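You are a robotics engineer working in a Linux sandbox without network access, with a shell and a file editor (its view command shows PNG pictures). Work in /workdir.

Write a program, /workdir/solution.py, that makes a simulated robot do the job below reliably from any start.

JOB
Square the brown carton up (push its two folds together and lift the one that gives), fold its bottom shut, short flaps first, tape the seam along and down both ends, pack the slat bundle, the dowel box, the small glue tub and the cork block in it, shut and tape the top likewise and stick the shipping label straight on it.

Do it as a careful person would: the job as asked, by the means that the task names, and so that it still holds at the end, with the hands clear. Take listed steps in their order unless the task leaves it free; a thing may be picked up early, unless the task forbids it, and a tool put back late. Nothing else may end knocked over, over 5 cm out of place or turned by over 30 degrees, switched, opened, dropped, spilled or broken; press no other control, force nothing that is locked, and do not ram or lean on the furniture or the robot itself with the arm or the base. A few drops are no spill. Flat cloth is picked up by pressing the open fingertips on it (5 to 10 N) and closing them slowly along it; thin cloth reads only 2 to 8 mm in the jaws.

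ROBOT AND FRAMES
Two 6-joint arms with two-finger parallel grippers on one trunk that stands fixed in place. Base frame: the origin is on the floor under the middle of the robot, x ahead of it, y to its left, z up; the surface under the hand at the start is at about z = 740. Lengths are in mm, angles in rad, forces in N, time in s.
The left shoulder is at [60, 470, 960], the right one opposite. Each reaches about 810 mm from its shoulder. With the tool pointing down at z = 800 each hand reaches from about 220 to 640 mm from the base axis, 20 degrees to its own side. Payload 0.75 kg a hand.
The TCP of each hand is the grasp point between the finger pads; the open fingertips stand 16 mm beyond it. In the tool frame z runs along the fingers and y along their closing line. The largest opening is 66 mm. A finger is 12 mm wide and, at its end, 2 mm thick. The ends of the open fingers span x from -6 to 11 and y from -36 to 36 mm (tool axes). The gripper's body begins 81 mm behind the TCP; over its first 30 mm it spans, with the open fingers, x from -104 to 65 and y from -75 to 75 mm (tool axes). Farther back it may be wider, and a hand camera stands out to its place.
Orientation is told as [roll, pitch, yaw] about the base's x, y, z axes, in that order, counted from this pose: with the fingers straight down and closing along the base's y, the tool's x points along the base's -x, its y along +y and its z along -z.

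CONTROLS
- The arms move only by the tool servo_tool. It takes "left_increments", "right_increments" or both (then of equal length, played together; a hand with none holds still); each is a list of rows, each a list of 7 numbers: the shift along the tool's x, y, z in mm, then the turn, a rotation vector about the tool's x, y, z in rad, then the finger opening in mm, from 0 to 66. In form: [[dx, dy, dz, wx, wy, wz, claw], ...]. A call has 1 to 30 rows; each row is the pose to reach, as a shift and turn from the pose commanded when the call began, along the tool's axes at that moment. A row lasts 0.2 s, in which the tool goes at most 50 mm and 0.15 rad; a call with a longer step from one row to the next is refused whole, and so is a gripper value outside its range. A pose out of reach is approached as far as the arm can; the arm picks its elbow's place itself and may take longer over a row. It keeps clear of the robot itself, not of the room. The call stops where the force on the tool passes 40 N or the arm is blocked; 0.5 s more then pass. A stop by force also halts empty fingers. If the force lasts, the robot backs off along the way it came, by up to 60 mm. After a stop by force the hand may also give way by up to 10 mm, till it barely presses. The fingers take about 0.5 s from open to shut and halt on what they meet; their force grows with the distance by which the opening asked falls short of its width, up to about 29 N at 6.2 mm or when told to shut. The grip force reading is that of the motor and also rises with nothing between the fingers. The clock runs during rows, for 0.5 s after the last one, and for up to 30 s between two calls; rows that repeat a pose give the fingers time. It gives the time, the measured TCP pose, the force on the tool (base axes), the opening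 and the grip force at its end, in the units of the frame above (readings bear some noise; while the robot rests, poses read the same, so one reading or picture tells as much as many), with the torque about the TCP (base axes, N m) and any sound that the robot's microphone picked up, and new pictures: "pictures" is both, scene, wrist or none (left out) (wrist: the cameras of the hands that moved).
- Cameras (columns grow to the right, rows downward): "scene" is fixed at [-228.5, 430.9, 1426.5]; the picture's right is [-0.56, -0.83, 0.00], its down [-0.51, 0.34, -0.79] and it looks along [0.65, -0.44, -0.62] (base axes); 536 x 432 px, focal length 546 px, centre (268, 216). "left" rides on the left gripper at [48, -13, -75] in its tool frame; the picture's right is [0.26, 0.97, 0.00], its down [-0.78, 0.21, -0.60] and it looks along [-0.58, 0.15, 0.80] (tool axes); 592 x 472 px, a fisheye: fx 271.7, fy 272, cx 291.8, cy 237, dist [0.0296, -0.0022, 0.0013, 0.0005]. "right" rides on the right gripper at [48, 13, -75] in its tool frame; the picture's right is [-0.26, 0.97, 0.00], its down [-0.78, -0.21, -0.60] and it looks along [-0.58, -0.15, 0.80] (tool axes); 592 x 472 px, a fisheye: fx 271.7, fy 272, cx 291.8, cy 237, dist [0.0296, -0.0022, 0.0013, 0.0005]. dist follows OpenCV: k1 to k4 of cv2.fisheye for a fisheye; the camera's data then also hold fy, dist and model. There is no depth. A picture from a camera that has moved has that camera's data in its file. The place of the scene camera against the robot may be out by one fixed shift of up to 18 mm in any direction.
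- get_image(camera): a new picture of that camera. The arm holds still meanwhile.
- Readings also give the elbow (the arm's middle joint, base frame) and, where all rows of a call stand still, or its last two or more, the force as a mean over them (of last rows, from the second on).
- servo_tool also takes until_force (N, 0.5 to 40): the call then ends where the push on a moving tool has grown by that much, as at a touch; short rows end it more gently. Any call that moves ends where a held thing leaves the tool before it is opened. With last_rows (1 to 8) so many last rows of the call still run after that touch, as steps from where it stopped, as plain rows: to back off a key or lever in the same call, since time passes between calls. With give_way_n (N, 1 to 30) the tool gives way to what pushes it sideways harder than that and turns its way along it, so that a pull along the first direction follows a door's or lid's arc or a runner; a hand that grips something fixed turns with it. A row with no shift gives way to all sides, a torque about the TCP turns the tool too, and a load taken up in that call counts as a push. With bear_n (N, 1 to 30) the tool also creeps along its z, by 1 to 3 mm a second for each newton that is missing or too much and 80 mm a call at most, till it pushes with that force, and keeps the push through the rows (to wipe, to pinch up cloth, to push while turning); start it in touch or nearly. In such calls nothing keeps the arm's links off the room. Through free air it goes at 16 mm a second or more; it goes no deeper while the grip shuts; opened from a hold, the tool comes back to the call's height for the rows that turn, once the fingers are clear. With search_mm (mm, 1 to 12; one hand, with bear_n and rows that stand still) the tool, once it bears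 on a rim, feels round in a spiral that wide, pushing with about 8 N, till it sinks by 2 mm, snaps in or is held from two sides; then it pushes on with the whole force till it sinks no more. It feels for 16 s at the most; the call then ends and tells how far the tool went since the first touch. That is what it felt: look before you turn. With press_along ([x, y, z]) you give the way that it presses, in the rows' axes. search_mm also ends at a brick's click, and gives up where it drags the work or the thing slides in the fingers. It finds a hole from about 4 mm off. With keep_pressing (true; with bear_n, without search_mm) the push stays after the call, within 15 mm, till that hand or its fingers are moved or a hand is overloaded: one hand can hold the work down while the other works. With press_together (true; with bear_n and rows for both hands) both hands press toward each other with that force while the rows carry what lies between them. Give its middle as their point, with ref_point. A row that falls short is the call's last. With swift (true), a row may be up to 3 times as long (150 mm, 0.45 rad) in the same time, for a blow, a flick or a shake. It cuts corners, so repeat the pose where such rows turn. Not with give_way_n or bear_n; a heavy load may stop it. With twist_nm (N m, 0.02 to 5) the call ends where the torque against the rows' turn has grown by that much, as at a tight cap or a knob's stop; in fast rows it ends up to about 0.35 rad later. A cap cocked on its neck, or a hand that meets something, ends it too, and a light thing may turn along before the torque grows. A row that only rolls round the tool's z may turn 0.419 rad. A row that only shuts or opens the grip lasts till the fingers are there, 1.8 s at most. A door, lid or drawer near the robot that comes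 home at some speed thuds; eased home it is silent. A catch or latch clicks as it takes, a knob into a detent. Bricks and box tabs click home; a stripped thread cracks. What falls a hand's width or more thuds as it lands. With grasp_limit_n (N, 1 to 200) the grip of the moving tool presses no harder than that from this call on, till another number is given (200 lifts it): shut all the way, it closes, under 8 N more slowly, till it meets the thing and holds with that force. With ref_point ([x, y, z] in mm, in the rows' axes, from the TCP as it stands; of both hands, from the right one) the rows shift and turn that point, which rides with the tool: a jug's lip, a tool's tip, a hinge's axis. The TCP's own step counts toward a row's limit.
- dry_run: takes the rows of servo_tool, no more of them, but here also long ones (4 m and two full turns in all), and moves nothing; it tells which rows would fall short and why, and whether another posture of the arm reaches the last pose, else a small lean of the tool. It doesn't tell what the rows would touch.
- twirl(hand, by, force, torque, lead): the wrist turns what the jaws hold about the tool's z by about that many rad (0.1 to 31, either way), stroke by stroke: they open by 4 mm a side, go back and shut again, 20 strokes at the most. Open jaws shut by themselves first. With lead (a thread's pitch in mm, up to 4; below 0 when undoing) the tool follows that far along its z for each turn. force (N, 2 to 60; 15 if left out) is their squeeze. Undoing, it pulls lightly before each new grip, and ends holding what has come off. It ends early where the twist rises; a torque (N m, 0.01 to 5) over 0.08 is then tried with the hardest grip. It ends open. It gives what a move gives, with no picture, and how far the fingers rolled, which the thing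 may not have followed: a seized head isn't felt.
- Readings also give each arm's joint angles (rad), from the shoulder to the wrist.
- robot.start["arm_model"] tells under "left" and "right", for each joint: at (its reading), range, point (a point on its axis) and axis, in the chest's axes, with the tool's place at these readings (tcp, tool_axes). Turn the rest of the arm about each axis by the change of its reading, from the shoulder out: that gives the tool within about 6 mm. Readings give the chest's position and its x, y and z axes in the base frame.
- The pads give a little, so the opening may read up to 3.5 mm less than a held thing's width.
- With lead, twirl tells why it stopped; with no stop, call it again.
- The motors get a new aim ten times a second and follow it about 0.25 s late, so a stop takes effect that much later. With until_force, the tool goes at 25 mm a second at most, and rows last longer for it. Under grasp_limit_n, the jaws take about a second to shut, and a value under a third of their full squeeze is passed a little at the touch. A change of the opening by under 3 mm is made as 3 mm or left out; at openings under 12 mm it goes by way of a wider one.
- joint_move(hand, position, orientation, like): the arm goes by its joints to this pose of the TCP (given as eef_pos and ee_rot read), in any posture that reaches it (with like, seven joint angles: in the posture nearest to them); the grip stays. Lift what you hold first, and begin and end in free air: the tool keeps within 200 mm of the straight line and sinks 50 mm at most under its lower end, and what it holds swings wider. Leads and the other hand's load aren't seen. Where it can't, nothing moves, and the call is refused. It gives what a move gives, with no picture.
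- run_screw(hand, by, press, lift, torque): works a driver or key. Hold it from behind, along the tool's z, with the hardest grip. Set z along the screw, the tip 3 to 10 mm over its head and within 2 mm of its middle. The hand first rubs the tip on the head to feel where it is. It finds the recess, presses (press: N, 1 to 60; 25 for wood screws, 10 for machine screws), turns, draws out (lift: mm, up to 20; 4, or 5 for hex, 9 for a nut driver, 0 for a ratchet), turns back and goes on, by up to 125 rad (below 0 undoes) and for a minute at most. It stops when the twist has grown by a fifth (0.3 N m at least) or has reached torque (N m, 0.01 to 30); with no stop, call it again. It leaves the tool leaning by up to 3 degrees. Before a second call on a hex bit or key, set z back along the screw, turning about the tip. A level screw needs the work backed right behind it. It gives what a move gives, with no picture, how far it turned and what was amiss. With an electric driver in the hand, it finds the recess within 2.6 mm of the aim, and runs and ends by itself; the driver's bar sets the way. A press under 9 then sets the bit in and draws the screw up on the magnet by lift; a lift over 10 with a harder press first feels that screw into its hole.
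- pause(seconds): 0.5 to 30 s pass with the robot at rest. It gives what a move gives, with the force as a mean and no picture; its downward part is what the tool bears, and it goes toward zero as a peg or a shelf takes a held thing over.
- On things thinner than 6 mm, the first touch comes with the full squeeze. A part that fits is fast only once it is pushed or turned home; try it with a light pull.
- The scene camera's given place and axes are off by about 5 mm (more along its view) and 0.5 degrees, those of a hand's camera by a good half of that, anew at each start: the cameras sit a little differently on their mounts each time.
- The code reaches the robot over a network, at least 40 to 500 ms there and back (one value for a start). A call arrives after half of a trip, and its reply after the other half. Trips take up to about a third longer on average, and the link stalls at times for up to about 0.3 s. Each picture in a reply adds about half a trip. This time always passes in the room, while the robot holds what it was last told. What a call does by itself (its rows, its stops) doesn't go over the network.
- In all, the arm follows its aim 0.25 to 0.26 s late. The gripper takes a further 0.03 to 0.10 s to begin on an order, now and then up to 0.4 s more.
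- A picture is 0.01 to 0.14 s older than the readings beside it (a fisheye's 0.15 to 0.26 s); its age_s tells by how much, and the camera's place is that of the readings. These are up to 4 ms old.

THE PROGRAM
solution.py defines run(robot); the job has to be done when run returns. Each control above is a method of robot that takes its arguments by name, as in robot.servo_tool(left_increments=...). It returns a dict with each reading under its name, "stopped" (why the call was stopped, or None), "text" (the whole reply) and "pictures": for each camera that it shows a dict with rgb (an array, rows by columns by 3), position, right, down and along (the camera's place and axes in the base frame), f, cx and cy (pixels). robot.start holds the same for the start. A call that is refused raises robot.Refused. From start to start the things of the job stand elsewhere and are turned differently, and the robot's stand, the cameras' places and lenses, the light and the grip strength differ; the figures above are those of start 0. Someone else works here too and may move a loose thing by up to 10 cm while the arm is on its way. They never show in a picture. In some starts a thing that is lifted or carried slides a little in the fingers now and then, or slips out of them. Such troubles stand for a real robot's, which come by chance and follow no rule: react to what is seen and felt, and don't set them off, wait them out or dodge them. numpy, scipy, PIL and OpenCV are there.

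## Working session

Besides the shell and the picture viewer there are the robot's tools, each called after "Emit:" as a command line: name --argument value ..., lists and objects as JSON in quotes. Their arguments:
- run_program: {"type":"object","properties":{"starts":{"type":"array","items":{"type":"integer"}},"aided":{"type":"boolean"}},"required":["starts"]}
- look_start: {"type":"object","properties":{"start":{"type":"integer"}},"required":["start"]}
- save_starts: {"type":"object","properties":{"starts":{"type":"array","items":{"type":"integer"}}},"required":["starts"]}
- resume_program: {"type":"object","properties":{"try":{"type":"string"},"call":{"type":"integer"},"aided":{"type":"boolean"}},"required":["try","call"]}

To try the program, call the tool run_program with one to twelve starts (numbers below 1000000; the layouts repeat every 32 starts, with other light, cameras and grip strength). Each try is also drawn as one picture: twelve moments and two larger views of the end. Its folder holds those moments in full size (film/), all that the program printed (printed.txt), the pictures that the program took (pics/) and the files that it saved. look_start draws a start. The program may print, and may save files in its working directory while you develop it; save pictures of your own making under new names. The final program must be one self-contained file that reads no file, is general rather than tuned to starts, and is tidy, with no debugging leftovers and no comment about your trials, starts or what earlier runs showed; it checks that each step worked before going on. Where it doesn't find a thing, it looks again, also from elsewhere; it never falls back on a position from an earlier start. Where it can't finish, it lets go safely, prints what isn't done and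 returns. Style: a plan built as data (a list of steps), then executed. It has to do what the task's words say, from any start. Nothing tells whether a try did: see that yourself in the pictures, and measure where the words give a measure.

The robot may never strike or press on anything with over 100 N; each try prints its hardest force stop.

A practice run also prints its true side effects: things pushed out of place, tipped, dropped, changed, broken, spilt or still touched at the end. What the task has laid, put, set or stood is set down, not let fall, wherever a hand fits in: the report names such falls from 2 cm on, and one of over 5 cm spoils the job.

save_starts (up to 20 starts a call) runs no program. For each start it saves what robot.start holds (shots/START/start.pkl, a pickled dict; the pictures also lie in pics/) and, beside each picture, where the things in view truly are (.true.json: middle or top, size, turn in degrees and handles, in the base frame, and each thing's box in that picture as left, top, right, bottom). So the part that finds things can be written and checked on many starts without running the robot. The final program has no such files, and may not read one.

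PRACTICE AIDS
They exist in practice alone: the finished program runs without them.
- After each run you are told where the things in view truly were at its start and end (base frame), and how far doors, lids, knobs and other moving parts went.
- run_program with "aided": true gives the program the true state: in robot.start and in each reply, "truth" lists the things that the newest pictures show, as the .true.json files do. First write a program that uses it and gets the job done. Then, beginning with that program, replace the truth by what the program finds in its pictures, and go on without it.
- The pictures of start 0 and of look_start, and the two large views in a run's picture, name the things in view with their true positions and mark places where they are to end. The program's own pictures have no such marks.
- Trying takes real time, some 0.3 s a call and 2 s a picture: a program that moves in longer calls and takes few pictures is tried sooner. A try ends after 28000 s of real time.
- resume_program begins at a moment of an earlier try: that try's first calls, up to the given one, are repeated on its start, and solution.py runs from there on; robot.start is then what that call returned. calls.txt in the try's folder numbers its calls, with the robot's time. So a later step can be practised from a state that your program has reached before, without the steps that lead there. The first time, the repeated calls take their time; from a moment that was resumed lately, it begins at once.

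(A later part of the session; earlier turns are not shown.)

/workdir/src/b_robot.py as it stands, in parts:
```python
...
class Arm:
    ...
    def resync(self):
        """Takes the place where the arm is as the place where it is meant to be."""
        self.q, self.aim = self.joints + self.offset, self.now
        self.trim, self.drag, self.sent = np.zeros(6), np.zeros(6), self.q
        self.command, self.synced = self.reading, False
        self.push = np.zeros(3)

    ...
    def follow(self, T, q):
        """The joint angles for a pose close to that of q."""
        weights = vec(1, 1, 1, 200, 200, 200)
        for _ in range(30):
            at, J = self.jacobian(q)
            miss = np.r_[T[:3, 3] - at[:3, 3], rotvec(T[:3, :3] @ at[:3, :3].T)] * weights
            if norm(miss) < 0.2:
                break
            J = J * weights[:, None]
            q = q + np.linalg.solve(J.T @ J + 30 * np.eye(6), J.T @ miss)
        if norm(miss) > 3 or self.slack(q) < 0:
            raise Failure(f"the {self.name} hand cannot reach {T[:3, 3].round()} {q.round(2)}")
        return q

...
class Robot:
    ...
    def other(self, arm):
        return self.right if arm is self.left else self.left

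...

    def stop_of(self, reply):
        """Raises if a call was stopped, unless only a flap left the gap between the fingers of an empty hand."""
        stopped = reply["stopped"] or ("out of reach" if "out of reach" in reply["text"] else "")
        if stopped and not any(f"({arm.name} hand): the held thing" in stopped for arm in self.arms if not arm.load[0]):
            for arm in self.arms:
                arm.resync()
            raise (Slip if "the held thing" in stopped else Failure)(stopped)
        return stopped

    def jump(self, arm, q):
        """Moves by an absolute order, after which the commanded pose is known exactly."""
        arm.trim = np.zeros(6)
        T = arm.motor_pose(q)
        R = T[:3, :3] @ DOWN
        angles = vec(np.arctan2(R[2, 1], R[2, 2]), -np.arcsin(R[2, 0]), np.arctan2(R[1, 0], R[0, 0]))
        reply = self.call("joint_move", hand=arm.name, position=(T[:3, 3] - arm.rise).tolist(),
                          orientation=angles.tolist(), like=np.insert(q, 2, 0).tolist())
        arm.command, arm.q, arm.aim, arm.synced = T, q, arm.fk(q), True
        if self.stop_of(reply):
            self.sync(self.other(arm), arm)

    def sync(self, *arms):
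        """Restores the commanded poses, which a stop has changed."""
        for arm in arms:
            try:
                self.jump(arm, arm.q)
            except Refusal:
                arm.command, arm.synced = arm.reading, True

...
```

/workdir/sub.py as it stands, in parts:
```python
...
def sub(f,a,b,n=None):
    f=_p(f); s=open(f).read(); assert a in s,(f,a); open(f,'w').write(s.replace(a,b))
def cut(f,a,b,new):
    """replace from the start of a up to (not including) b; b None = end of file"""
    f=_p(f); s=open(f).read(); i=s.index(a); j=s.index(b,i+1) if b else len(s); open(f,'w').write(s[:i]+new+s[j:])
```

```bash
cd /workdir && sed -n 371,730p src/i_steps.py; cat src/j_main.py
```

```text
        robot.go(left, *((moved @ T, *rest) for T, *rest in path[-6:]), step=7)

    return leave


def tuck_front_flap(job):
    """Bends the front flap a little over the far short flap, if the carton's skew lets that rise into its way."""
    if job.carton.corner > 89 and not job.carton.trapped:
        leave = lever(job, 2)
        job.robot.call("pause", seconds=15)
        job.observe(job.carton.folded(96, job.carton.flaps[0], 38))
        leave()
        job.observe(job.carton.folded(96, job.carton.flaps[0], 13, 68), flaps=(3, 3, 8, 10))


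def fold_front_flap(job):
    """Folds the front flap and holds it down; meanwhile the tipped back flap keeps the short flaps from rising."""
    robot = job.robot
    left, right = robot.arms
    if job.carton.shut:
        return
    leave = None if job.carton.trapped else lever(job, 0)
    if leave:
        withdraw(robot, right, 40)
        outcomes = (job.carton.folded(far, back, job.carton.flaps[2], 92) for far, back in ((88, 33), (55, 25), (55, 5)))
        flaps = job.observe(*outcomes, flaps=(4, 3, 3, 0)).flaps
        require(flaps[0] > 18 and flaps[1] > 70, "the back flap does not keep the short flaps down")
    angles = np.linspace(job.carton.flaps[2], 90, 10)

    def ways(carton):
        return {right: front_flap_paths(carton, angles)}, [carton.folded(90, 35, a) for a in (*angles[[0, 0]], *angles)]

    path = approach(job, ways)[right]
    robot.move({right: path, left: [left.push - bool(leave) * push * (1, 1, 0) for _, _, push in path]}, step=7)
    robot.go(right, -22 * Z)
    outcomes = (job.carton.folded(90, job.carton.flaps[0], angle) for angle in (90, angles[0]))
    require(job.observe(*outcomes, flaps=(3, 0, 3, 0)).flaps[2] > 75, "the front flap does not go down")
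    if leave:
        leave()
        job.carton = job.carton.folded(90, 13, 90)


def fold_back_flap(job):
    """Folds the back flap; then the left hand holds both long flaps down."""
    robot, angles = job.robot, np.linspace(max(job.carton.flaps[0] - 13, 0), 90, 10)
    left, right = robot.arms
    if job.carton.shut:
        look_at_tape(job)
        return

    def ways(carton):
        return ({left: back_flap_paths(carton.folded(90, angles[0]), angles)},
                [carton.folded(90, a, 90) for a in (*angles[[0, 0]], *angles, 90, 90)])

    paths = approach(job, ways)
    paths[right] = [right.push - push * (1, 1, 0) for _, _, push in paths[left]]
    robot.move(paths, step=7, hold=2)
    withdraw(robot, right)
    outcomes = (job.carton.folded(90, *angles) for angles in ((90, 90), (90, 50), (50, 90), (50, 50), (13, 50)))
    require(job.observe(*outcomes, flaps=(3, 0, 3, 0)).shut, "the long flaps do not stay down")
    job.bare = np.ones(len(TAPE_TRACK), bool)


def pick(job, arm, name, ways, hold):
    """Takes a thing up; ways gives the paths down to it, and hold is the tool's pose in the thing's axes."""
    robot = job.robot
    for _ in range(7):
        if arm in job.held:
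            return
        T = locate(job, arm, name)
        path = enter(job, arm, ways(T), without=name, enough=10)
        if not job.spot(name, job.glance(arm)) or not near(job.things[name], T):
            continue
        job.homes.setdefault(name, job.things[name])
        path = [(job.things[name] @ inv(T) @ tool, opening) for tool, opening in path]
        for waypoint in path[1:]:
            robot.go(arm, waypoint, step=12, hold=2)
            robot.settle(arm)
        robot.go(arm, 0.0, hold=6, grasp_limit_n=SQUEEZES[name])
        print('  grip', name, arm.width, arm.squeeze, (arm.now - arm.aim)[:3, 3].round(1))  #dev
        job.take(arm, name, inv(hold), path)
        try:
            if abs(arm.width - GRIP_WIDTHS[name]) < 7:
                robot.go(arm, path[1][0], path[0][0], step=10, hold=1)
                continue
        except Slip:
            pass
        job.let_go(arm, path[0][1])
        robot.go(arm, path[0])
    raise Failure(f"the {name} does not stay in the hand")


def set_down(job, arm, paths, opening=None):
    """Lowers what the hand holds along one of these paths, lets go of it and returns the way it came."""
    robot = job.robot
    path = enter(job, arm, [[(T, 0.0) for T, _ in path] for path in paths], enough=10, least=-8)
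    slid = path[-1][0][:3, :3] @ (job.first_grips[arm] @ inv(job.see_grip(arm)))[:3, 3]
    poses = [shift(slid) @ T for T, _ in path]
    try:
        robot.go(arm, *poses[:-1], step=15, hold=2)
        robot.settle(arm)
        robot.go(arm, poses[-1], step=6, hold=2)
    except Slip:
        poses = [T for T in poses if T[2, 3] > arm.now[2, 3]] + [arm.now]
    print('  down', I(slid), '|', I((arm.now - arm.aim)[:3, 3]))  #dev
    job.let_go(arm, opening or paths[0][0][1])
    robot.go(arm, *poses[-2::-1], step=15, hold=1, grasp_limit_n=200)


def put_back(job):
    """Sets what the hands hold down where they took it."""
    for arm, (name, _) in list(job.held.items()):
        set_down(job, arm, [job.ways_back[arm]])
        if name in job.things:
            locate(job, arm, name)


def take_gun(job):
    pick(job, job.robot.right, "gun", gun_paths, GUN_HOLD)


def pin(job):
    """The left hand pins the shut carton to the table, out of the gun's way."""
    left = job.robot.left
    job.robot.go(left, *approach(job, lambda carton: ({left: pin_paths(carton)}, ()))[left], step=8, hold=1)


def guide_roller(job, *places):
    """Takes the gun's roller through these places; gives what is heard meanwhile."""
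    robot, right = job.robot, job.robot.right
    robot.heard = ""
    robot.go(right, *(roller_at(job.carton, job.held[right][1], *place) for place in places), step=5, hold=3)
    if not right.push.any():
        robot.settle(right, within=3)
    'DRY' in globals() or print('  s', I(places[-1]), '|', I((right.now - right.aim)[:3, 3] @ job.carton.T[:3, :3]), right.width, robot.heard.replace('heard: ', ' '))  #dev
    return robot.heard


def lay_tape(job, start, end, push, rips):
    """Presses tape on from one place of the roller to another, harder each time until it is heard to unroll."""
    start, end, push = vec(*start), vec(*end), vec(*push)
    off, heard = np.r_[-12 * unit(push), 0], ""
    for force in (push, 1.25 * push, 1.5 * push):
        guide_roller(job, start + off)
        job.observe()
        job.see_grip(job.robot.right)
        guide_roller(job, start + off)
        heard += guide_roller(job, start, (*start, *force), (*end, *force))
        guide_roller(job, end, end + off)
        if heard.count("rip") >= rips:
            break


def tape_seam(job):
    """Tapes up the far wall, along the seam and down the near wall, and tips the gun onto its blade."""
    robot, bare = job.robot, job.bare
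    left, right = robot.arms
    if not bare.any():
        return
    take_gun(job)
    if not left.push.any():
        pin(job)
    outline = [(145, -8, -9), (130, 72, 0), (35, 59, 10)]
    enter(job, right, [[roller_at(job.carton, job.held[right][1], *place) for place in outline]])
    lay_tape(job, (126, -8, -9), (126, 40, -9), (-10, 0), bare[:2].sum())
    guide_roller(job, (134, 72, 0))
    lay_tape(job, (94, 59, 8), (28, 59, 10), (0, -14), bare[2:5].sum())
    withdraw(robot, left)
    pin(job)
    lay_tape(job, (28, 59, 10), (-106, 59, 12), (0, -14), bare[5:9].sum())
    guide_roller(job, (-134, 68, 45))
    lay_tape(job, (-126, 42, 67), (-126, 0, 67), (8, 0), bare[9:].sum())
    guide_roller(job, (-126, 2, 67), (-126, 2, 67, 8))
    cut = any("snap" in guide_roller(job, (-126, 2, tilt, force)) for tilt, force in ((46, 8), (40, 10), (34, 13)))
    away = (-150, 0, 40), (-145, 85, 36), (60, 120, 10)
    robot.go(right, *(roller_at(job.carton, job.held[right][1], *place) for place in away), step=12)
    withdraw(robot, left)
    require(cut or not bare.all(), "the tape is not cut")


def look_at_tape(job):
    """Looks at the seam from both ends and notes where it is still bare."""
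    job.bare = True
    for aside in (0, 0.6, -0.6):
        for arm, x in zip(job.robot.arms, (-1, 1)):
            watch(job, arm, apply(job.carton.T, (x * LENGTH / 2, 0, 30)), 260, job.carton.T[:3, :3] @ (x, aside, 0))
        carton = job.observe()
        contrast = tape_contrast(job.views, carton)
        print('  tape', I(contrast))  #dev
        job.bare &= contrast < TAPE_TRACK[:, 2]
        if not job.bare.any():
            break


def check_tape(job):
    look_at_tape(job)
    require(not job.bare.any(), "the tape does not cover the whole seam")


def turn_over(job):
    """Squeezes the carton between both hands, rolls it over and sets it on its bottom at the packing place."""
    robot = job.robot
    left, right = robot.arms
    if job.carton.flaps[4] > 45:
        return
    air, goal = planar(420, 0, -24, TABLE + 220), shift(0, 0, 1) @ at_packing().T @ turn(Y, 180)

    def ways(carton, sense):
        rolls = [air @ turn(Y, sense * angle, -30 * Z) for angle in range(0, 181, 30)]
        poses = [carton.T, carton.T, blend(shift(0, 0, 40) @ carton.T, air, 0.2), *rolls, shift(0, 0, 50) @ goal, goal, goal]
        cartons = [carton.changed(T=T) for T in poses]
        return {left: [squeeze_path(cartons, 1, 0.0, (0.7, aside)) for aside in (0, 0.3, -0.3)],
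                right: [squeeze_path(cartons, -1, 32.0, slant, -sense * roll)
                        for slant in ((0.08, 0.04), (0.12, 0), (0.09, 0.1)) for roll in (90, 105, 120, 75, -90)]}, cartons

    sense = max((1, -1), key=lambda sense: margin_of(job, *ways(job.carton, sense)))
    paths = approach(job, lambda carton: ways(carton, sense), enough=12)
    job.mishaps = [job.carton.changed(T=goal).turned_over().turned_round(), job.carton]
    robot.move({arm: [path[0], path[1][0], *np.linspace(0 * Z, path[1][2], 8)] for arm, path in paths.items()}, step=6, hold=2)
    robot.move(part(paths, 2, -1), step=10, hold=2)
    robot.move({arm: [*np.linspace(arm.push, 0 * Z, 8), path[-1]] for arm, path in paths.items()}, step=8, hold=1)
    for arm in robot.arms:
        withdraw(robot, arm)
    require(job.observe(*job.mishaps).flaps[4] > 45, "the carton has not turned over")
    job.mishaps = []


def seen_inside(job, name):
    """Whether the item is seen in the carton, below its rim, at once or from another side."""
    (height, parts), carton = LOOKS[name], job.carton
    for arm in (None, *job.robot.arms):
        if arm:
            watch(job, arm, carton.T[:3, 3] + 60 * Z, 260)
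        views, guesses = job.glance(*job.robot.arms), [job.things[name]]
        for below in (5, 37):
            guesses += search(views, (height + below, parts), carton.T, np.arange(-82.5, 91, 7.5), carton.boxes())
        fits = [fit_thing(views, name, T, STOWED, carton.boxes()) for T in guesses]
        print('  in', name, *[f'{share:.2f}' + '*' * (not carton.holds(T, 36)) for _, share, T in fits])  #dev
        if any(share > 0.42 and carton.holds(T, 36) for _, share, T in fits):
            return True
    return False


def pack(job, name):
    left, offset = job.robot.left, SLOTS[name][3]
    park(job, job.robot.right)
    if left in job.held or not job.carton.holds(job.things[name], 120):
        if left not in job.held and packing_margin(job, name, locate(job, left, name), 13) < 2:
            move_item(job, name, work_room())
        pick(job, left, name, lambda T: grasp_paths(name, T, PACK_LEAN, 13, offset), top_hold(name, PACK_LEAN, offset))
        path = approach(job, lambda carton: ({left: [stow_path(carton, name, *SLOTS[name])]}, ()), least=-8)[left]
        set_down(job, left, [path], min(left.width + 14, 66.0))
        peek(job, name)  #dev
    outside = not seen_inside(job, name) and job.spot(name, job.glance(*job.robot.arms), anywhere=True)
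    require(not outside, f"the {name} is not in the carton")
    del job.things[name]


def label_places(carton):
    return [carton.T @ planar(0, -34, yaw, HEIGHT / 2 + 2) for yaw in (90, -90)]


def take_label(job):
    robot, right = job.robot, job.robot.right
    holds = [hold for hold in label_holds()
             if any(margin_of(job, {right: label_paths(T, [hold])}) > 6 for T in label_places(job.carton))]
    for _ in range(6):
        if right in job.held:
            park(job, right)
            dark, seen = colour_misses(job.glance(right), boxes_of("label", job.things["feeder"]), ["white"], ())
            print('  feeder', dark, seen)  #dev
            if dark[0] >= 0.5 * seen[0]:
                return
            job.let_go(right, 26.0)
        T = locate(job, right, "feeder")
        number = reach(job, {right: label_paths(T, holds)}, without="feeder", enough=10)[right]
        job.spot("feeder", job.glance(right))
        if near(job.things["feeder"], T):
            path = label_paths(job.things["feeder"], holds)[number]
            for waypoint in path[:2]:
                robot.go(right, waypoint, step=10, hold=2)
                robot.settle(right)
            robot.go(right, 0.0, hold=5)
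            job.take(right, "label", inv(holds[number]), path[:0:-1])
            robot.go(right, path[2], step=6, hold=2)
    raise Failure("the label does not come off the feeder")


def see_label(job, T):
    """The pose of the label, if it is seen lying level near T."""
    views = job.glance(*job.robot.arms, balls=arm_balls)
    guesses = [T, *search(views, (T[2, 3] - TABLE, LOOKS["label"][1]), T, np.arange(-84, 91, 6), job.boxes())]
    _, share, seen = best(fit_thing(views, "label", guess, STOWED) for guess in guesses if gap(guess, T)[0] < 110)
    print('  label', round(share, 2), I((inv(T) @ seen)[:3, 3]), I(np.degrees(rotvec(inv(T) @ seen))))  #dev
    return upright(seen, T[2, 3]) if share > 0.42 else None


def tack_label(job):
    """Lines the label up just above its place and lays it on; the left hand tacks it down before the right lets go."""
    robot = job.robot
    left, right = robot.arms

    def ways(carton):
        return {right: [[(T, 0.0) for T, _ in path[::-1]] for place in label_places(carton)
                        for path in label_paths(shift(0, 0, 6) @ place, [inv(job.held[right][1])])]}, ()

    watch(job, left, job.carton.T[:3, 3], 380)
    for last in (False, False, True):
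        _, (down, _), (out, _) = approach(job, ways)[right]
        robot.go(right, shift(0, 0, 25) @ down, step=10, hold=2)
        robot.settle(right)
        meant = right.aim @ job.held[right][1]
        seen = see_label(job, meant)
        if last or seen is None or near(seen, meant, 6, 2):
            break
        job.hold(right, "label", inv(right.aim) @ seen)
    robot.go(right, down, step=5, hold=2)
    right.cargo = right.cargo[:0]
    tack = enter(job, left, press_paths(shift(0, 0, -31) @ meant, [(0, 25)]))
    robot.go(left, *tack[:4], step=6, hold=2)
    job.let_go(right, (shift(0, 0, 6) @ down, 12.0))
    robot.go(right, shift(0, 0, 7) @ out, step=6)
    withdraw(robot, right, 40)
    robot.go(left, *tack[4:], step=6)


def press_label(job):
    robot, spots = job.robot, list(itertools.product((-18, 18), range(-44, 45, 22)))
    left, right = robot.arms
    watch(job, right, job.carton.T[:3, 3], 430)
    robot.move(approach(job, lambda carton: ({left: press_paths(label_places(carton)[1], spots)}, ())), step=8)
    withdraw(robot, left)
    peek(job, 'label')  #dev
    place = label_places(job.observe())[1]
    seen = see_label(job, place)
    require(seen is not None and near(seen, place, 25, 8), "the label is not straight on the carton")


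def return_gun(job):
    """Puts the gun where it lay at first, having pushed the carton away from there."""
    robot, right, home = job.robot, job.robot.right, job.homes["gun"]
    put_back(job)
    if near(locate(job, right, "gun"), home, 25, 12):
        return
    goal = at_work(job.carton.T[2, 3] - TABLE) @ shift(0, 140, 0)

    def ways(carton):
        cartons = [carton.changed(T=blend(carton.T, goal, t)) for t in (0, 0, 0, 1)]
        return {right: shove_paths(cartons)}, cartons

    needed = np.r_[balls_of("gun", home), hand_balls(home @ GUN_HOLD, 44)]
    if Solids([job.carton.hull()]).distance(needed) < 25 and not near(job.carton.T, goal, 50, 90):
        robot.move(approach(job, ways), step=10)
        withdraw(robot, right)
        job.observe(job.carton.changed(T=goal))
    take_gun(job)
    set_down(job, right, gun_paths(home))
    require(near(locate(job, right, "gun"), home, 25, 12), "the gun is not in its place")


# ---------------------------------------------------------------- plan

SHUTTING = [put_back, slide_to_work, fold_short_flaps, tuck_front_flap, fold_front_flap, fold_back_flap, tape_seam,
            put_back, check_tape]
PLAN = [
    ("find the things", [survey]),
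    ("make room for the carton", [put_back, make_room]),
    ("square the carton up", [swivel, square_up, stand_up]),
    ("shut and tape the bottom", SHUTTING),
    ("turn the carton over", [park, turn_over, park]),
    ("pack the slat bundle", [partial(pack, name="slat")]),
    ("pack the dowel box", [partial(pack, name="dowel")]),
    ("pack the glue tub", [partial(pack, name="tub")]),
    ("pack the cork block", [partial(pack, name="cork")]),
    ("shut and tape the top", SHUTTING),
    ("stick the label on", [park, take_label, tack_label]),
    ("press the label on", [press_label]),
    ("tidy up", [park, return_gun, park]),
]
TRIES = 4


def let_go_of_all(job):
    """Takes the hands off the work; what they still hold stays in them."""
    robot = job.robot
    for arm in robot.arms:
        if arm in job.held and arm.width < GRIP_WIDTHS.get(job.held[arm][0], 0) - 10:
            name = job.let_go(arm, 66.0)
            job.things[name] = upright(job.things[name], TABLE + LOOKS[name][0])
    robot.move({arm: [0 * Z] for arm in robot.arms})
    for arm in robot.arms:
        if arm not in job.held:
            if arm.load[0] or arm.opening:
                arm.load = (0.0, 0 * Z)
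                robot.go(arm, max(arm.opening, 32.0), hold=2)
            withdraw(robot, arm, 50)
        withdraw(robot, arm, 80, Z)


def start_afresh(job):
    """After a mishap, takes the hands away and finds out how the carton and the other things are now."""
    let_go_of_all(job)
    if job.carton:
        park(job)
        for arm in job.robot.arms:
            watch(job, arm, job.carton.T[:3, 3], 380)
        sprung = [job.carton.folded(*angles) for angles in ((0,), (60,), (80, 10, 52), (85, 52, 52))]
        job.observe(*job.mishaps or [job.carton, *sprung], corner=8)
        views = job.glance(*job.robot.arms)
        for name in set(job.things) - {"leaflet"}:
            job.spot(name, views)


def succeeds(job, title, steps):
    try:
        for step in steps:
            step(job)
    except Failure as failure:
        print(f"Trying to {title}: {failure}.")
        return False
    return True


def run(robot):
    job = Job(robot)
    for n, (title, steps) in enumerate(PLAN):
        if not any(succeeds(job, title, [start_afresh] * (attempt > 0) + steps) for attempt in range(TRIES)):
            succeeds(job, "let go", [let_go_of_all, put_back])
            print("Not done:", "; ".join(title for title, _ in PLAN[n:]))
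            return
```

```bash
cd /workdir && cat pt4.py && cat pt4s.py && cat sub.py && cat dryall.py && cat dc.sh da.sh mk.sh
```

```text
from o2 import *
import time
I = lambda a: ' '.join(str(int(round(x))) for x in np.ravel(a))
def mk(ds,d):
    o=[]
    for x in ds: v=object.__new__(View); v.__dict__.update(x); v.arm={'left':LA,'right':RA}.get(v.name); o.append(classify(v,d['tints'][v.name]))
    return o
def region(views, carton, T):
    solids=Solids(carton.boxes()); a=b=0
    for view in views:
        points=apply(pose(T[:3,3]+50*Z,axes(view.eye-T[:3,3]-50*Z,x=X)),ground_grid((0,0),(150,150),5).reshape(-1,3)-TABLE*Z)
        points=points[view.frames(points)]; uv=view.project(points); col=sample(view.colours,uv,cv2.INTER_NEAREST)
        k=col>0; points,uv,col=points[k],uv[k],col[k]
        if not k.any(): continue
        start=solids.local(view.eye[None]); way=solids.local(points)-start+1e-9
        enter,leave=((side*np.sign(way)*solids.half-start)/way for side in (-1,1))
        t=np.where(np.maximum(enter.max(2),0)<leave.min(2),enter.max(2),9); face=np.where(t.min(0)<9,t.argmin(0),-1)
        card=among(col,CARD); br=sample(view.shades,uv)[:,2]
        a+=(card!=(face>=0)).sum()
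        for f in set(face[card])-{-1}:
            x=br[card&(face==f)]; b+=np.minimum(abs(x-np.median(x))/30,1).sum()
    return a,b
if __name__=='__main__':
  res=[]
  for s,n,step,t,d,ds in pickle.load(open('/tmp/g4.pkl','rb'))[int(sys.argv[1])::2]:
    vs=mk(ds,d); t=Carton(**t); g=Carton(**d['got'])
    if gap(g.T,t.T)[0]<5: t=t.changed(T=g.T)
    alts=[]
    for i,vals in ((0,(0,14,33,52,90)),(2,(0,16,52,90)),(1,(0,55,88)),(3,(0,55,88))):
        for a in vals:
            f=t.flaps.copy(); f[i]=a
            if abs(a-t.flaps[i])>24 and not (f[[0,2]].max()>40 and f[[1,3]].min()<70) and not (f[[0,2]].max()>10 and f[[1,3]].min()<30): alts.append((i,t.changed(flaps=f)))
    def sc(c):
        spread=np.r_[3,3,2,.2,.2,2,2,1,1,1,1]
        return (fit_carton(vs,c,spread)[0],*region(vs,c,t.T))
    s0=vec(*sc(t))
    for i,c in alts: res.append((s,n,step,i,round(t.flaps[i]),c.flaps[i],*((s0-sc(c))*(1,-1,-1))))
  pickle.dump(res,open(f'/tmp/r4_{sys.argv[1]}.pkl','wb'))
import pickle,numpy as np
R=sum((pickle.load(open(f'/tmp/r4_{k}.pkl','rb')) for k in (0,1)),[]); M=np.array([r[6:] for r in R]); print(len(R))
for w in ((1,0,0),(0,1,0),(0,0,1),(0,1,1),(1,.3,.3),(1,.5,.5),(1,1,1),(1,1,.5),(1,1,0),(1,.5,1)):
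    x=M@w; print(w,'wrong',(x<=0).sum(),np.percentile(x,(0,1,5,25,50)).round())
for r in sorted(R,key=lambda r:np.dot(r[6:],(1,.5,.5)))[:14]: print(*r[:6],np.round(r[6:]))
def _p(f): return '/workdir/' + (f if '.' in f else f'src/{f}.py')
def sub(f,a,b,n=None):
    f=_p(f); s=open(f).read(); assert a in s,(f,a); open(f,'w').write(s.replace(a,b))
def cut(f,a,b,new):
    """replace from the start of a up to (not including) b; b None = end of file"""
    f=_p(f); s=open(f).read(); i=s.index(a); j=s.index(b,i+1) if b else len(s); open(f,'w').write(s[:i]+new+s[j:])
"""dryall.py LAYOUTS STEPS: kinematic run on layouts from shots"""
import sys, glob, os, builtins
exec(compile(open('/workdir/solution.py').read(), 'solution.py', 'exec'))
print = builtins.print; os.chdir('/tmp'); DRY = True
ROWS = [0]
def _set(a, q):
    a.q, a.aim, a.joints = q, a.fk(q), q - a.offset; a.reading = a.fk(a.joints)
def play(self, tracks, **o):
    ROWS[0] += max(map(len, tracks.values())) + 3
    ms = []
    for k in range(max(map(len, tracks.values()))):
        ms.append(ball_distance(*[loaded_balls(a, a.q, a.opening) for a in self.arms]))
        for a, rows in tracks.items():
            q, w, a.push = rows[min(k, len(rows) - 1)]
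            d = gap(a.aim, a.fk(q))
            if d[0] > 48 or d[1] > 8.3 or abs(q - a.q).max() > .5: print('LONG ROW', a.name, d, q - a.q)
            _set(a, q); a.opening = w; a.width = (21 if a.name == 'right' else 50) if w == 0 and ('grasp_limit_n' in o or len(a.cargo) > 1) else w
    L, R = self.arms; m = ball_distance(*[loaded_balls(a, a.q, a.opening) for a in self.arms])
    m = min(m, *ms)
    if m < 8: print('HANDS CLOSE', round(m), 'bare', round(ball_distance(*[arm_balls(a, a.q, a.opening) for a in self.arms])))
def jump(self, a, q): os.environ.get("J") and print("J", a.name, a.q, q, a.aim[:3, 3].round(), a.fk(q)[:3, 3].round()); _set(a, q); a.synced = True; ROWS[0] += 8
Robot.play, Robot.jump, Robot.look, Robot.call = play, jump, lambda *a: None, lambda *a, **k: dict(text='', stopped=None)
Robot.heard = property(lambda s: 'rip ' * 5 + 'snap', lambda s, v: None)
def _obs(s, *e, **k):
    s.carton = e[0] if e else s.carton
    if s.carton.T[2, 2] > .9 and s.carton.corner == 84: s.carton = s.carton.changed(corner=83)
    return s.carton
def _spot(s, name, *a, **k): s.things[name] = upright(s.things[name], TABLE + LOOKS[name][0]); return True
Job.observe, Job.spot, Job.glance, Job.see_grip = _obs, _spot, lambda *a, **k: [], lambda s, arm: s.held[arm][1]
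import json
search = lambda *a: []
colour_misses = lambda *a: ([9], [9])
tape_contrast = lambda *a: np.ones(11) * 50
fit_thing = lambda v, n, T, *a: (50, .7, T)
def make(s):
    d = pickle.load(open(f'/workdir/shots/{s}/start.pkl', 'rb')); TRUTH.clear()
    for c in ['scene', 'left', 'right']:
        for t in json.load(open(f'/workdir/shots/{s}/pics/000_{c}.true.json'))['things']: TRUTH.setdefault(t['name'], dict(t, seen=0))
    for k, v in json.load(open('/workdir/extra.json')).get(str(s), {}).items(): TRUTH.setdefault(k, v)
    if 'brown carton' not in TRUTH:
        g = ground_of(true_carton()); TRUTH['brown carton'] = dict(centre=g[:3, 3], yaw=heading(g[:3, 0]) - 90, seen=0)
    l = TRUTH['shipping label']['centre']
    TRUTH.setdefault('red tape gun', dict(centre=[520, l[1] + 170, 769], yaw=8)); TRUTH.setdefault('small glue tub', dict(centre=[600, 400, 757], yaw=8))
    job = Job(type('L', (), dict(start=d)))
    job.things = {k: true_pose(k) for k in NAMES if k != 'label'}; t = TRUTH.get('leaflet', dict(centre=[830, TRUTH['brown carton']['centre'][1] - 60, 873], yaw=-90))
    job.things['leaflet'] = planar(*t['centre'][:2], t['yaw'] + 90, 744) @ shift(-96, 0, 0); t = TRUTH['brown carton']
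    job.carton = lying(planar(*t['centre'][:2], t['yaw'] + 90, TABLE), 2)
    job.ground = cv2.convexHull(np.float32(np.concatenate([apply(T, CORNERS * size) for T, size in job.boxes()])[:, :2]))
    for a in job.robot.arms: _set(a, HOME)
    return job
for s in eval(sys.argv[1]):
    job = make(s); out = []
    print = lambda *a, **k: out.append(str(round(max(a[1], -99))) if a[0] == '  pick' and not os.environ.get('V') else ' '.join(map(str, a))) if a[0] not in ('  touch', '  contact', '  grip', '  down', '  tape', '  in', '  label', '  feeder') else 0
    try:
        for n, (title, steps) in enumerate(PLAN):
            if n == 0: continue
            if len(sys.argv) > 2 and str(n) not in sys.argv[2].split(','):
                if n == 2: job.carton = Carton(at_work(), 83)
                if n == 3: job.carton = Carton(at_work(), 87, [90] * 4 + [0] * 4)
                if n == 4: job.carton = at_packing().changed(corner=93)
                if 5 <= n <= 8: job.things.pop(steps[0].keywords['name'])
                if n == 9: job.homes.setdefault('gun', job.things['gun']); job.carton = Carton(at_work(47.5), 93, [90] * 8)
                continue
            out.append(f'|{n}:'); t = time.time()
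            for step in steps: step(job)
            if time.time() - t > 15: out.append(f'({time.time() - t:.0f}s)')
    except Failure as e: out.append(f'FAIL {e}')
    builtins.print(s, *out, flush=True, sep=os.environ.get('V') and '\n' or ' ')
#!/bin/bash
/workdir/da.sh "$@" | sed 's/slide 130//; s/style [0-9]* [0-9]*//g; s/ (array([^)]*), [-0-9]*)//g; s/  */ /g' | awk '{o=$1; for(i=2;i<=NF;i++) if ($i !~ /^[0-9]+$/ || $i<2) o=o" "$i; print o}' | sed 's/\( |[0-9]*:\)* |/ |/g' | cut -c1-220
#!/bin/bash
cd /workdir; export EX=${EX:--999} OMP_NUM_THREADS=1 OPENBLAS_NUM_THREADS=1
timeout 560 python3 dryall.py "list($1)[::2]" "${@:2}" > /tmp/d0.txt 2>&1 & timeout 560 python3 dryall.py "list($1)[1::2]" "${@:2}" > /tmp/d1.txt 2>&1; wait; cat /tmp/d0.txt /tmp/d1.txt | sort -s -n
#!/bin/bash
cd /workdir; cat src/*.py dev/devtools.py $(for f in "$@"; do echo dev/$f.py; done) > solution.py; python3 -m py_compile solution.py
```

```bash
cd /workdir && cat dev/rep.py dev/y1.py; cat dev/devtools.py | head -120; cat pt1.py | head -50; cat tipfit.py | head -30
```

```text
NAMES = dict(slat='slat bundle', dowel='dowel box', tub='small glue tub', cork='cork block', gun='red tape gun', feeder='shipping label', label='shipping label')
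FRAME = [np.eye(4)]
def true_pose(name):
    t = TRUTH[NAMES.get(name, name)]; return FRAME[0] @ pose(t['centre'], rot(Z, t['yaw']))
def fresh(name, n=2): return NAMES[name] in TRUTH and TRUTH[NAMES[name]]['seen'] >= DEV['calls'] - n
def explain(options, scenes, idle=None):
    tracks = []
    for arm, paths in options.items():
        rs = [rate(arm, p, scenes) for p in paths]; k = int(np.argmax([r[0] for r in rs])); m, qs = rs[k]; p = paths[k]
        print(arm.name, [round(max(-99, r[0])) for r in rs][:16])
        if qs is None:
            print('   ', [max([round(ease(arm, q)) for q in arm.postures(w[0])], default=None) for w in p]); continue
        print('  ease', [round(ease(arm, q)) for q in qs]); print('  dist', [round(s.clearance(arm_balls(arm, q, w[1]))) for q, w, s in zip(qs, p, itertools.cycle(scenes))])
        d, n, B = min((s.distance(b[None]), n, tuple(b)) for n, (q, s) in enumerate(zip(qs, itertools.cycle(scenes))) for b in arm_balls(arm, q, 0)[len(FINGER_BALLS):]); print('  ball', round(d), n, np.round(B), apply(inv(arm.fk(qs[n])), B[:3]).round())
        tracks.append([loaded_balls(arm, q, w[1]) for q, w in zip(qs, p)])
    if idle and tracks: tracks.append([loaded_balls(idle, idle.q, idle.width)] * len(tracks[0]))
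    if len(tracks) == 2: print('  hands', [round(d) for d in map(ball_distance, *tracks)])
def true_carton(since=3):
    fr = {n[13:]: t for n, t in TRUTH.items() if n.startswith('brown carton') and 'centre' in t and t['seen'] >= max(x['seen'] for x in TRUTH.values()) - since}
    sides = ['back', 'right', 'front', 'left']
    a = [180 - t['now'] if n == 'back wall' else t['now'] for n, t in fr.items() if n.endswith('wall')]
    names = [s + ' wall' if s != 'front' else '' for s in sides] + [f'{s} {e} flap' for e in ('bottom', 'top') for s in sides]
    c = Carton(np.eye(4), np.mean(a) if a else 90, [TRUTH.get('brown carton ' + n, {}).get('now', 0) for n in names[4:]])
    P = np.array([(T[:3, 3], apply(FRAME[0], fr[n]['centre'])) for n, (T, _) in zip(names, c.boxes()) if n in fr]); m = P.mean(0)
    U, _, V = np.linalg.svd((P[:, 1] - m[1]).T @ (P[:, 0] - m[0])); R = U @ np.diag([1, 1, np.linalg.det(U @ V)]) @ V
    return c.changed(T=pose(m[1] - R @ m[0], R))
def nearest_telling(c, like): return min((c, c.turned_round(), c.turned_over(), c.turned_over().turned_round()), key=lambda k: gap(k.T, like.T)[1])
def I(a): return ' '.join(str(int(round(x))) for x in np.ravel(a))
def tell(c): return f"{I(c.T[:3, 3])} y{heading(c.T[:3, 0]):.0f} c{c.corner:.0f} [{I(c.flaps[:4])}]"
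def safe(f):
    def g(*a):
        try: f(*a)
        except Exception as e: print('  ?', f.__name__, repr(e)[:60])
    return g
@safe
def report_all(job, views):
    print('\n  rise', job.robot.left.rise[2].round(1))
    if TRUTH:
        FRAME[0] = np.eye(4); ks = [k for k in job.things if NAMES.get(k) in TRUTH]
        P = np.array([(true_pose(k)[:2, 3], job.things[k][:2, 3]) for k in ks]); ok = norm(P[:, 0] - P[:, 1]) < 25; m = P[ok].mean(0); a, b = (P[ok] - m).transpose(1, 0, 2)
        R = rot(Z, np.degrees(np.arctan2((a[:, 0] * b[:, 1] - a[:, 1] * b[:, 0]).sum(), (a * b).sum())))
        job.frame = FRAME[0] = pose(np.r_[m[1], 0] - R @ np.r_[m[0], 0], R)
        print('  found', *[f"{k} {norm((job.things[k] - true_pose(k))[:2, 3]):.1f}" for k in ks])
@safe
def report_carton(job, views, expected, result):
    s, share, c = result; o = f"  C#{DEV['calls']} {s:.0f} {share:.2f} {tell(c)}"
    LOG.append(('carton', DEV['calls'], dict(expected=[vars(e) for e in expected], got=vars(c), tints={v.arm.name if v.arm else 'scene': job.tints[v.arm] for v in views}, frame=FRAME[0])))
    if TRUTH:
        t = nearest_telling(true_carton(2), c); d = gap(t.T, c.T)
        o += f' e{d[0]:.1f}' if d[0] < 4 and d[1] < 2 and abs(t.corner - c.corner) < 3 and abs(t.flaps - c.flaps).max() < 7 else f' TRUE {tell(t)} {I(t.flaps[4:])} a{d[1]:.0f}'
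    print(o)
@safe
def report_thing(job, name, score, share, T):
    o = f"  L#{DEV['calls']} {name} {score:.0f} {share:.2f} {I(T[:3, 3])} y{heading(T[:, 0]):.0f}"
    if TRUTH and fresh(name): G = true_pose(name); o += f" e {I((T - G)[:3, 3])} y{wrap(heading(T[:, 0]) - heading(G[:, 0]), 180) * (name != 'tub'):.0f}" + (' TILT' * (TRUTH[NAMES[name]]['tilt'] > 3))
    print(o)
@safe
def report_grip(job, arm, score, share, T):
    name, grip = job.held[arm]; N = arm.now @ job.first_grips[arm]; D = inv(N) @ T
    o = f"  G#{DEV['calls']} {name} {score:.0f} {share:.2f} d {I(D[:3, 3])} r {np.degrees(rotvec(D)).round(1)} w{arm.width}"
    if TRUTH and fresh(name): o += f" true {I(apply(inv(N), true_pose(name)[:3, 3]))}"
    print(o)
@safe
def peek(job, name):
    if not TRUTH or 'DRY' in globals(): return
    job.robot.look(job.robot.right if job.held else job.robot.left); t = TRUTH[NAMES[name]]; G = true_pose(name)
    N = job.robot.right.now @ job.held[job.robot.right][1] if job.held else job.carton.T
    print('  P', name, fresh(name, 0), I(apply(inv(N), G[:3, 3])), 'yaw', round(wrap(heading(G[:, 0]) - heading(N[:, 0]), 360)), 'tilt', t['tilt'])
@safe
def rel(job, tag, *arms):
    if not TRUTH or 'DRY' in globals(): return
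    R = job.carton.T[:3, :3]; job.robot.look(arms[0]); c = nearest_telling(true_carton(0), job.carton)
    print('  R', tag, *[I((a.now - a.aim)[:3, 3] @ R) + ';' for a in arms], tell(c))
def upgrade(job):
    FRAME[0] = getattr(job, 'frame', np.eye(4)); return job
def run(link):
    job, done = restore(link); job = job or Job(link); n0, k0 = map(int, done.split()[0].split('.')) if done else (0, -1)
    def wrapped(n, k, step):
        def f(job):
            DEV['step'] = getattr(step, '__name__', None) or step.keywords['name']; c = DEV['calls']; step(job)
            if DEV['calls'] > c: checkpoint(job, f"{n}.{k} {DEV['step']}")
        return f
    try:
        for n, (title, steps) in list(enumerate(PLAN))[n0:STOP]:
            steps = [wrapped(n, k, s) for k, s in enumerate(steps)]
            if not any(succeeds(job, title, [wrapped(n, -1, start_afresh)] + steps if attempt else steps[(k0 + 1) * (n == n0):]) for attempt in range(TRIES)):
                succeeds(job, 'let go', [let_go_of_all, put_back]); print('NOT DONE', title); break
        else: print('ALL DONE', round(time.process_time()))
    except Exception: print('CRASH', traceback.format_exc()[-900:])
    finally: pickle.dump(LOG, open('log.pkl', 'wb'))
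STOP = 99; TRIES = 2

import pickle, os, glob, time, traceback
np.set_printoptions(precision=2, suppress=True, linewidth=200)
LOG = []; TRUTH = {}; DEV = dict(calls=0, quiet=True, time=0)
_call = Robot.call
def _devcall(self, control, **a):
    try: r = _call(self, control, **a)
    except Refusal as e:
        print('  REFUSED', DEV['calls'], control, str(e)[:330 if DEV.get('ref') != str(e) else 20], np.round(a.get('like', 0), 2)); DEV['ref'] = str(e); raise
    DEV['calls'] += 1
    DEV['time'] = r.get('time', DEV['time'])
    for t in r.get('truth') or []: TRUTH[t['name']] = dict(t, seen=DEV['calls'])
    extra = [l for l in r['text'].split('\n') if not l.startswith(('left_', 'right_', 'time', 'chest', 'taken', 'stops so far', 'heard: rip', 'left joints', 'right joints'))]
    extra += [l for l in r['text'].split('\n') if l.startswith(('left_', 'right_')) and l.split(':')[0].split('_', 1)[1] not in ('eef_pos', 'ee_rot', 'contact_force', 'mean force', 'ft_torque', 'width', 'gripper_force', 'joint angles', 'elbow')]
    if extra or r['stopped']: print('  !', DEV['calls'], *[e.split('; the commanded')[0] for e in extra])
    if r['stopped'] and 'held thing' not in r['stopped']: st('   stop', *self.arms)
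    return r
Robot.call = _devcall
_play = Robot.play
def _devplay(self, tracks, **o):
    before = {a.name: a.q for a in tracks}
    r = _play(self, tracks, **o)
    LOG.append(('play', DEV['calls'], {a.name: dict(q0=before[a.name], rows=np.array([x[0] for x in tracks[a]]), trim=a.trim.copy(), q=a.joints + a.offset, now=a.now, aim=a.aim, force=a.force, torque=a.torque, width=a.width, stopped=r) for a in tracks}))
    return r
Robot.play = _devplay
_look = Robot.look
def _devlook(self, arm=None):
    v = _look(self, arm)
    LOG.append(('view', DEV['calls'], dict({k: x for k, x in vars(v).items() if k != 'arm'}, name=arm.name if arm else 'scene', truth=dict(TRUTH), step=DEV.get('step'), hands={a.name: (a.now, a.joints + a.offset, a.width) for a in self.arms})))
    return v
Robot.look = _devlook
def st(tag, *arms):
    for a in arms:
        print(f"{tag} #{DEV['calls']} {a.name[0]}", a.now[:3, 3].round(0), 'err', (a.now - a.aim)[:3, 3].round(1), np.degrees(rotvec(a.now @ inv(a.aim))).round(1), 'F', a.force.round(0), 'w', a.width, a.squeeze)
def tr(tag='', *more):
    o = []
    for n, t in TRUTH.items():
        if t['seen'] < DEV['calls']: continue
        if 'now' in t: o.append(''.join(w[0] for w in n.split()[2:]) + f"={t['now']:.0f}")
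        elif n == 'brown carton' or any(m in n for m in more): o.insert(0, f"{n.split()[-1]} {t['centre']} yaw {t['yaw']} tilt {t['tilt']}")
    print('  T', tag, f"#{DEV['calls']}", ' '.join(o))
def dump_state(job):
    link = job.robot.link; job.robot.link = None
    try: s = pickle.dumps(_flat(job))
    finally: job.robot.link = link
    return s
def _flat(o, memo=None):
    memo = {} if memo is None else memo
    if type(o).__name__ in globals() and hasattr(o, '__dict__') and type(o) is globals()[type(o).__name__]:
        if id(o) in memo: return ('@ref', id(o))
        memo[id(o)] = 1; return ('@obj', id(o), type(o).__name__, {k: _flat(v, memo) for k, v in vars(o).items()})
    if isinstance(o, dict): return ('@dict', [(_flat(k, memo), _flat(v, memo)) for k, v in o.items()])
    if isinstance(o, (list, tuple)): return ('@seq', type(o), [_flat(v, memo) for v in o])
    return o
def _unflat(o, memo):
    if not isinstance(o, tuple): return o
    if o[0] == '@ref': return memo[o[1]]
    if o[0] == '@dict': return {_unflat(k, memo): _unflat(v, memo) for k, v in o[1]}
    if o[0] == '@seq': return o[1](_unflat(v, memo) for v in o[2])
    x = memo[o[1]] = object.__new__(globals()[o[2]])
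    for k, v in o[3].items(): x.__dict__[k] = _unflat(v, memo)
    return x
def checkpoint(job, name):
    pickle.dump((dump_state(job), DEV['calls'], dict(TRUTH), name), open(f"ck_{DEV['time']:.1f}_{job.robot.right.reading[0, 3]:.0f}.pkl", 'wb'))
    print(f"CK {name} call {DEV['calls']} t={DEV['time']:.0f}")
def restore(link):
    """job and the name of the last finished step, if this is a resumed try"""
    for t in link.start.get('truth') or []: TRUTH[t['name']] = dict(t, seen=0)
    if link.start['time'] < 0.3: return None, None
    fs = [(abs(float(f.split('_')[-2]) + 1 - link.start['time']) // 1.6 + abs(float(f.split('_')[-1][:-4]) - link.start['right_eef_pos'][0]) // 2, -os.path.getmtime(f), f) for f in glob.glob('/workdir/runs/*/ck_*.pkl') if f.split('/')[-2].split('start')[1].split('_')[0] == os.getcwd().split('start')[1].split('_')[0]]
    f = min(fs); s, DEV['calls'], t, name = pickle.load(open(f[2], 'rb')); print('restored', f[2][14:], name, round(f[0], 2))
    for k, v in t.items(): TRUTH.setdefault(k, v)
    job = upgrade(_unflat(pickle.loads(s), {})); job.robot.link = link
    for a in job.robot.arms:
        a.read(link.start)
        for k in ('push', 'pushing'): a.__dict__.setdefault(k, np.zeros(3))
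        a.__dict__.setdefault('cargo', np.zeros((0, 4))); a.__dict__.setdefault('synced', False)
    return job, name
def run_steps(link, make, steps):
    job, done = restore(link)
    if job is None: job = make(link)
    names = steps.split()
    try:
        for s in names[names.index(done) + 1 if done else 0:]:
            DEV['step'] = s; globals()[s](job); checkpoint(job, s)
    except Failure as e: print('FAILURE', DEV['step'], e)
    except Exception: print(traceback.format_exc()[-900:])
    finally: pickle.dump(LOG, open('log.pkl', 'wb'))
import builtins
def print(*a, **k):
    with open('out.txt', 'a') as f: builtins.print(*a, file=f, **k)
from tipfit import *
import time
NAMES = dict(slat='slat bundle', dowel='dowel box', tub='small glue tub', cork='cork block', gun='red tape gun', label='shipping label', carton='brown carton', leaflet='leaflet')
def prep(vs,more=()):
    for cam in ('left','right','scene'):
        t=table_tint([v for v in vs if v.name==cam])
        for v in [*vs,*more]:
            if v.name==cam: classify(v,t)
def tpose(th,k):
    t=th.get(NAMES[k])
    if t is None: return None
    return planar(*t['centre'][:2],t['yaw']+90*(k in('carton','leaflet')),TABLE+LOOKS[k][0])
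PAL=np.array([(0,0,0),(90,90,140),(0,0,255),(0,200,0),(150,120,120),(230,190,60),(255,120,0),(255,0,0),(255,255,255)],np.uint8)
def overlay(v,boxes,sc=1):
    im=up(v.rgb,sc).copy()
    for T,size in boxes:
        p=apply(T,edge_pieces(size)); k=in_sight(v,p.mean(1),boxes)
        for a,b in (((v.project(p[k])+.5)*sc-.5)*16).astype(int): cv2.line(im,tuple(a),tuple((a+b)//2),(0,255,255),1,cv2.LINE_AA,4)
    return im
if __name__=='__main__':
  for s in (0,2,5,9,19):
    r,vs=survey_of(82,s); t0=time.time(); prep(vs); th=vs[-1].truth; print(s,round(time.time()-t0,1))
    for k in LOOKS:
        t0=time.time(); c=list(search(vs,k)); t1=time.time(); G=tpose(th,k); T=c[0][1]
        if k=='carton' and T[0,0]<0: T=T@turn(Z,180,-75*Y)
        T,share=fit_thing(vs,k,T,vec(12,12,8,.1,.1,8))
        print(f'  {k:8}',np.round([a for a,b in c],2),f'{share:.2f}',T[:3,3].round() if G is None else f"{(T-G)[:3,3].round(1)} {wrap(heading(T[:,0])-heading(G[:,0]),180 if k in SIZES and k!='label' else 360):.1f}",f'{t1-t0:.1f}s {time.time()-t1:.1f}s')
from o2 import *
def survey_of(n,s):
    d=pickle.load(open(f'/workdir/shots/{s}/start.pkl','rb'))
    robot=Robot(type('L',(),dict(start=d)))
    vs=[v for v in views_of(n,s) if v.step=='survey']
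    for v in vs: v.arm={'left':robot.left,'right':robot.right}.get(v.name)
    return robot,vs
def tips(w,A):
    g=np.percentile([v.rgb[...,0] for v in w],70,axis=0)
    v0=object.__new__(View); v0.__dict__.update(vars(w[0])); v0.T=A.mount; out=[]
    for side in (-1,1):
        P=vec(9,side*34,16); uv=v0.project(P); a,b=uv.astype(int)
        sub=cv2.resize(g[b-25:b+25,a-25:a+25],None,fx=4,fy=4); m=sub<(sub.max()+sub.min())/2
        ys,xs=np.nonzero(m); d=unit(v0.project(P+(0,-side*.6,1))-uv); k=np.argmax(xs*d[0]+ys*d[1])
        out.append((P,uv,vec(xs[k],ys[k])/4-.375+(a-25,b-25),sub))
    return v0,out
if __name__=='__main__':
  ims=[]
  for s in (0,2,5,9,19):
    robot,vs=survey_of(82,s)
    for A in robot.arms:
        v0,t=tips([v for v in vs if v.arm is A],A)
        x=np.array(open(rundir(82,s)+'/out.txt').read().split('[')[1].split(']')[0].split(),float)[6+12*(A.name=='right'):][:6]
        v0.T=A.mount@nudge(x)
        print(s,A.name,*[f'{(seen-uv).round(1)} vs {(v0.project(P)-uv).round(1)}' for P,uv,seen,_ in t]); ims+=[k[3].astype(np.uint8) for k in t]
  save(tile([up(i,.5) for i in ims],10))
```

```bash
cd /workdir && cp -r src /tmp/src_093 && python3 - <<'E'
from sub import *
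cut('b_robot','    def stop_of(self, reply):','    def jump(self','''    def stop_of(self, reply, *moved):
        """Raises if a call was stopped, unless only a flap left the gap between the fingers of an empty hand.

        A hand that stood still goes on pressing.
        """
        stopped = reply["stopped"] or ("out of reach" if "out of reach" in reply["text"] else "")
        if stopped and not any(f"({arm.name} hand): the held thing" in stopped for arm in self.arms if not arm.load[0]):
            for arm in self.arms:
                if arm in moved or not arm.push.any():
                    arm.resync()
            self.sync(*(arm for arm in self.arms if arm.push.any()))
            raise (Slip if "the held thing" in stopped else Failure)(stopped)
        return stopped

''')
sub('b_robot','''        if self.stop_of(reply):
            self.sync(self.other(arm), arm)''','''        if self.stop_of(reply, arm):
            self.sync(self.other(arm), arm)''')
sub('b_robot','''            if self.stop_of(reply):
                row =''','''            if self.stop_of(reply, *tracks):
                row =''')
sub('b_robot',' {q.round(2)}")','")')
E
cat o2.py | head -60; ls runs | tail -40 | tr '\n' ' '
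```

```text
import glob, pickle, os, json, sys
for f in sorted(glob.glob('/workdir/src/*.py')): exec(compile(open(f).read(), f, 'exec'))
np.set_printoptions(precision=2, suppress=True, linewidth=200)
def shot(s):
    d = pickle.load(open(f'/workdir/shots/{s}/start.pkl', 'rb')); th = {}
    for c in ['scene', 'left', 'right']:
        for t in json.load(open(f'/workdir/shots/{s}/pics/000_{c}.true.json'))['things']: th.setdefault(t['name'], dict(t))
    return d, th
def rundir(n=None, s='*'):
    if n is None: n = max(int(d.split('_')[0]) for d in os.listdir('/workdir/runs'))
    return sorted(glob.glob(f"/workdir/runs/{int(n):03d}_start{s}") or glob.glob(f"/workdir/runs/{int(n):03d}_*"))[0]
def runlog(n=None, s='*'): return pickle.load(open(rundir(n, s) + '/log.pkl', 'rb'))
def save(im, n='a'): cv2.imwrite(f'/workdir/v/{n}.png', im[..., ::-1] if im.ndim == 3 else im)
def tile(ims, cols):
    H=max(i.shape[0] for i in ims); W=max(i.shape[1] for i in ims); cols=min(cols,len(ims)); rows=(len(ims)+cols-1)//cols
    M=np.zeros((rows*H,cols*W,3),np.uint8)
    for k,i in enumerate(ims): M[k//cols*H:k//cols*H+i.shape[0],k%cols*W:k%cols*W+i.shape[1]]=i if i.ndim==3 else i[...,None]
    return M
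_d = shot(15)[0]; LA, RA = Arm('left', _d), Arm('right', _d)
def views_of(n=None, s='*'):
    out = []
    for k, c, d in runlog(n, s):
        if k == 'view':
            v = object.__new__(View); v.__dict__.update(d); v.call = c; v.arm = {'left': LA, 'right': RA}.get(v.name); out.append(v)
    return out
def label(im, t):
    im = np.ascontiguousarray(im).copy(); cv2.putText(im, str(t), (3, 14), 0, .5, (255, 255, 0), 1); return im
def panels(T, wall=2, flaps={}):
    """dict name -> (pose, size) ; pose origin at panel centre"""
    out = {}; t = 3.5
    P = T @ shift(-110, 0, t / 2)
    for name, w, a in (('f', 220, wall), ('r', 150, 180 - wall), ('b', 220, wall), ('l', 150, 0)):
        M = P @ shift(w / 2, 0, -t / 2); h = 45.5 if w == 220 else 42
        out[name + 'w'] = (M, vec(w, 2 * h, t))
        for e, s in (('b', -1), ('t', 1)):
            out[name + e + 'f'] = (M @ shift(0, s * h, 0) @ turn(X, s * flaps.get(name + e + 'f', 0)) @ shift(0, s * 37.5, 0), vec(w - 6, 75, t))
        P = P @ shift(w, 0, 0) @ turn(Y, -a)
    return out
def draw_box(im, v, T, size, col=(0, 255, 0), sc=1):
    c = np.array([[x, y, z] for x in (-.5, .5) for y in (-.5, .5) for z in (-.5, .5)]) * size
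    for i in range(8):
        for k in (1, 2, 4):
            if not i & k:
                p = (v.project(apply(T, np.linspace(c[i], c[i | k], 12))) + .5) * sc - .5
                cv2.polylines(im, [np.clip(p * 16, -1e6, 1e6).astype(np.int32)], False, col, 1, cv2.LINE_AA, 4)
def up(im, sc): return cv2.resize(im, None, fx=sc, fy=sc, interpolation=cv2.INTER_CUBIC if sc > 1 else cv2.INTER_AREA)
def show(n, calls, cols=3, sc=1, crop=None, s='*'):
    ims = []
    for v in views_of(n, s):
        if calls is None or v.call in calls:
            im = v.rgb if crop is None else v.rgb[crop[1]:crop[3], crop[0]:crop[2]]
            ims.append(label(up(im, sc), f'{v.call}{v.name}'))
    save(tile(ims, cols))
def rectify(v, T, x0, x1, y0, y1, sc=3, grid=20):
    xs, ys = np.arange(x0, x1, 1 / sc), np.arange(y1, y0, -1 / sc)
    G = np.stack([*np.meshgrid(xs, ys), np.zeros((len(ys), len(xs)))], -1)
    uv = v.project(apply(T, G)).astype(np.float32); im = cv2.remap(v.rgb, uv[..., 0], uv[..., 1], cv2.INTER_CUBIC)
    if grid:
        for x in range(int(np.ceil(x0 / grid)) * grid, int(x1), grid):
            cv2.putText(im, str(x), (int((x - x0) * sc) - 8, 10), 0, .35, (255, 255, 0), 1)
085_start15 085_start5 085_start8 085_start9 086_start5 087_start0 088_start0 089_start32 089_start33 089_start34 089_start35 089_start36 089_start37 089_start38 089_start39 090_start18 090_start30 090_start33 090_start37 091_start40 091_start41 091_start42 091_start43 091_start44 091_start45 091_start46 091_start47 092_start47 093_start48 093_start49 093_start50 093_start51 093_start52 093_start53 093_start54 093_start55 093_start56 093_start57 093_start58 093_start59 
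```

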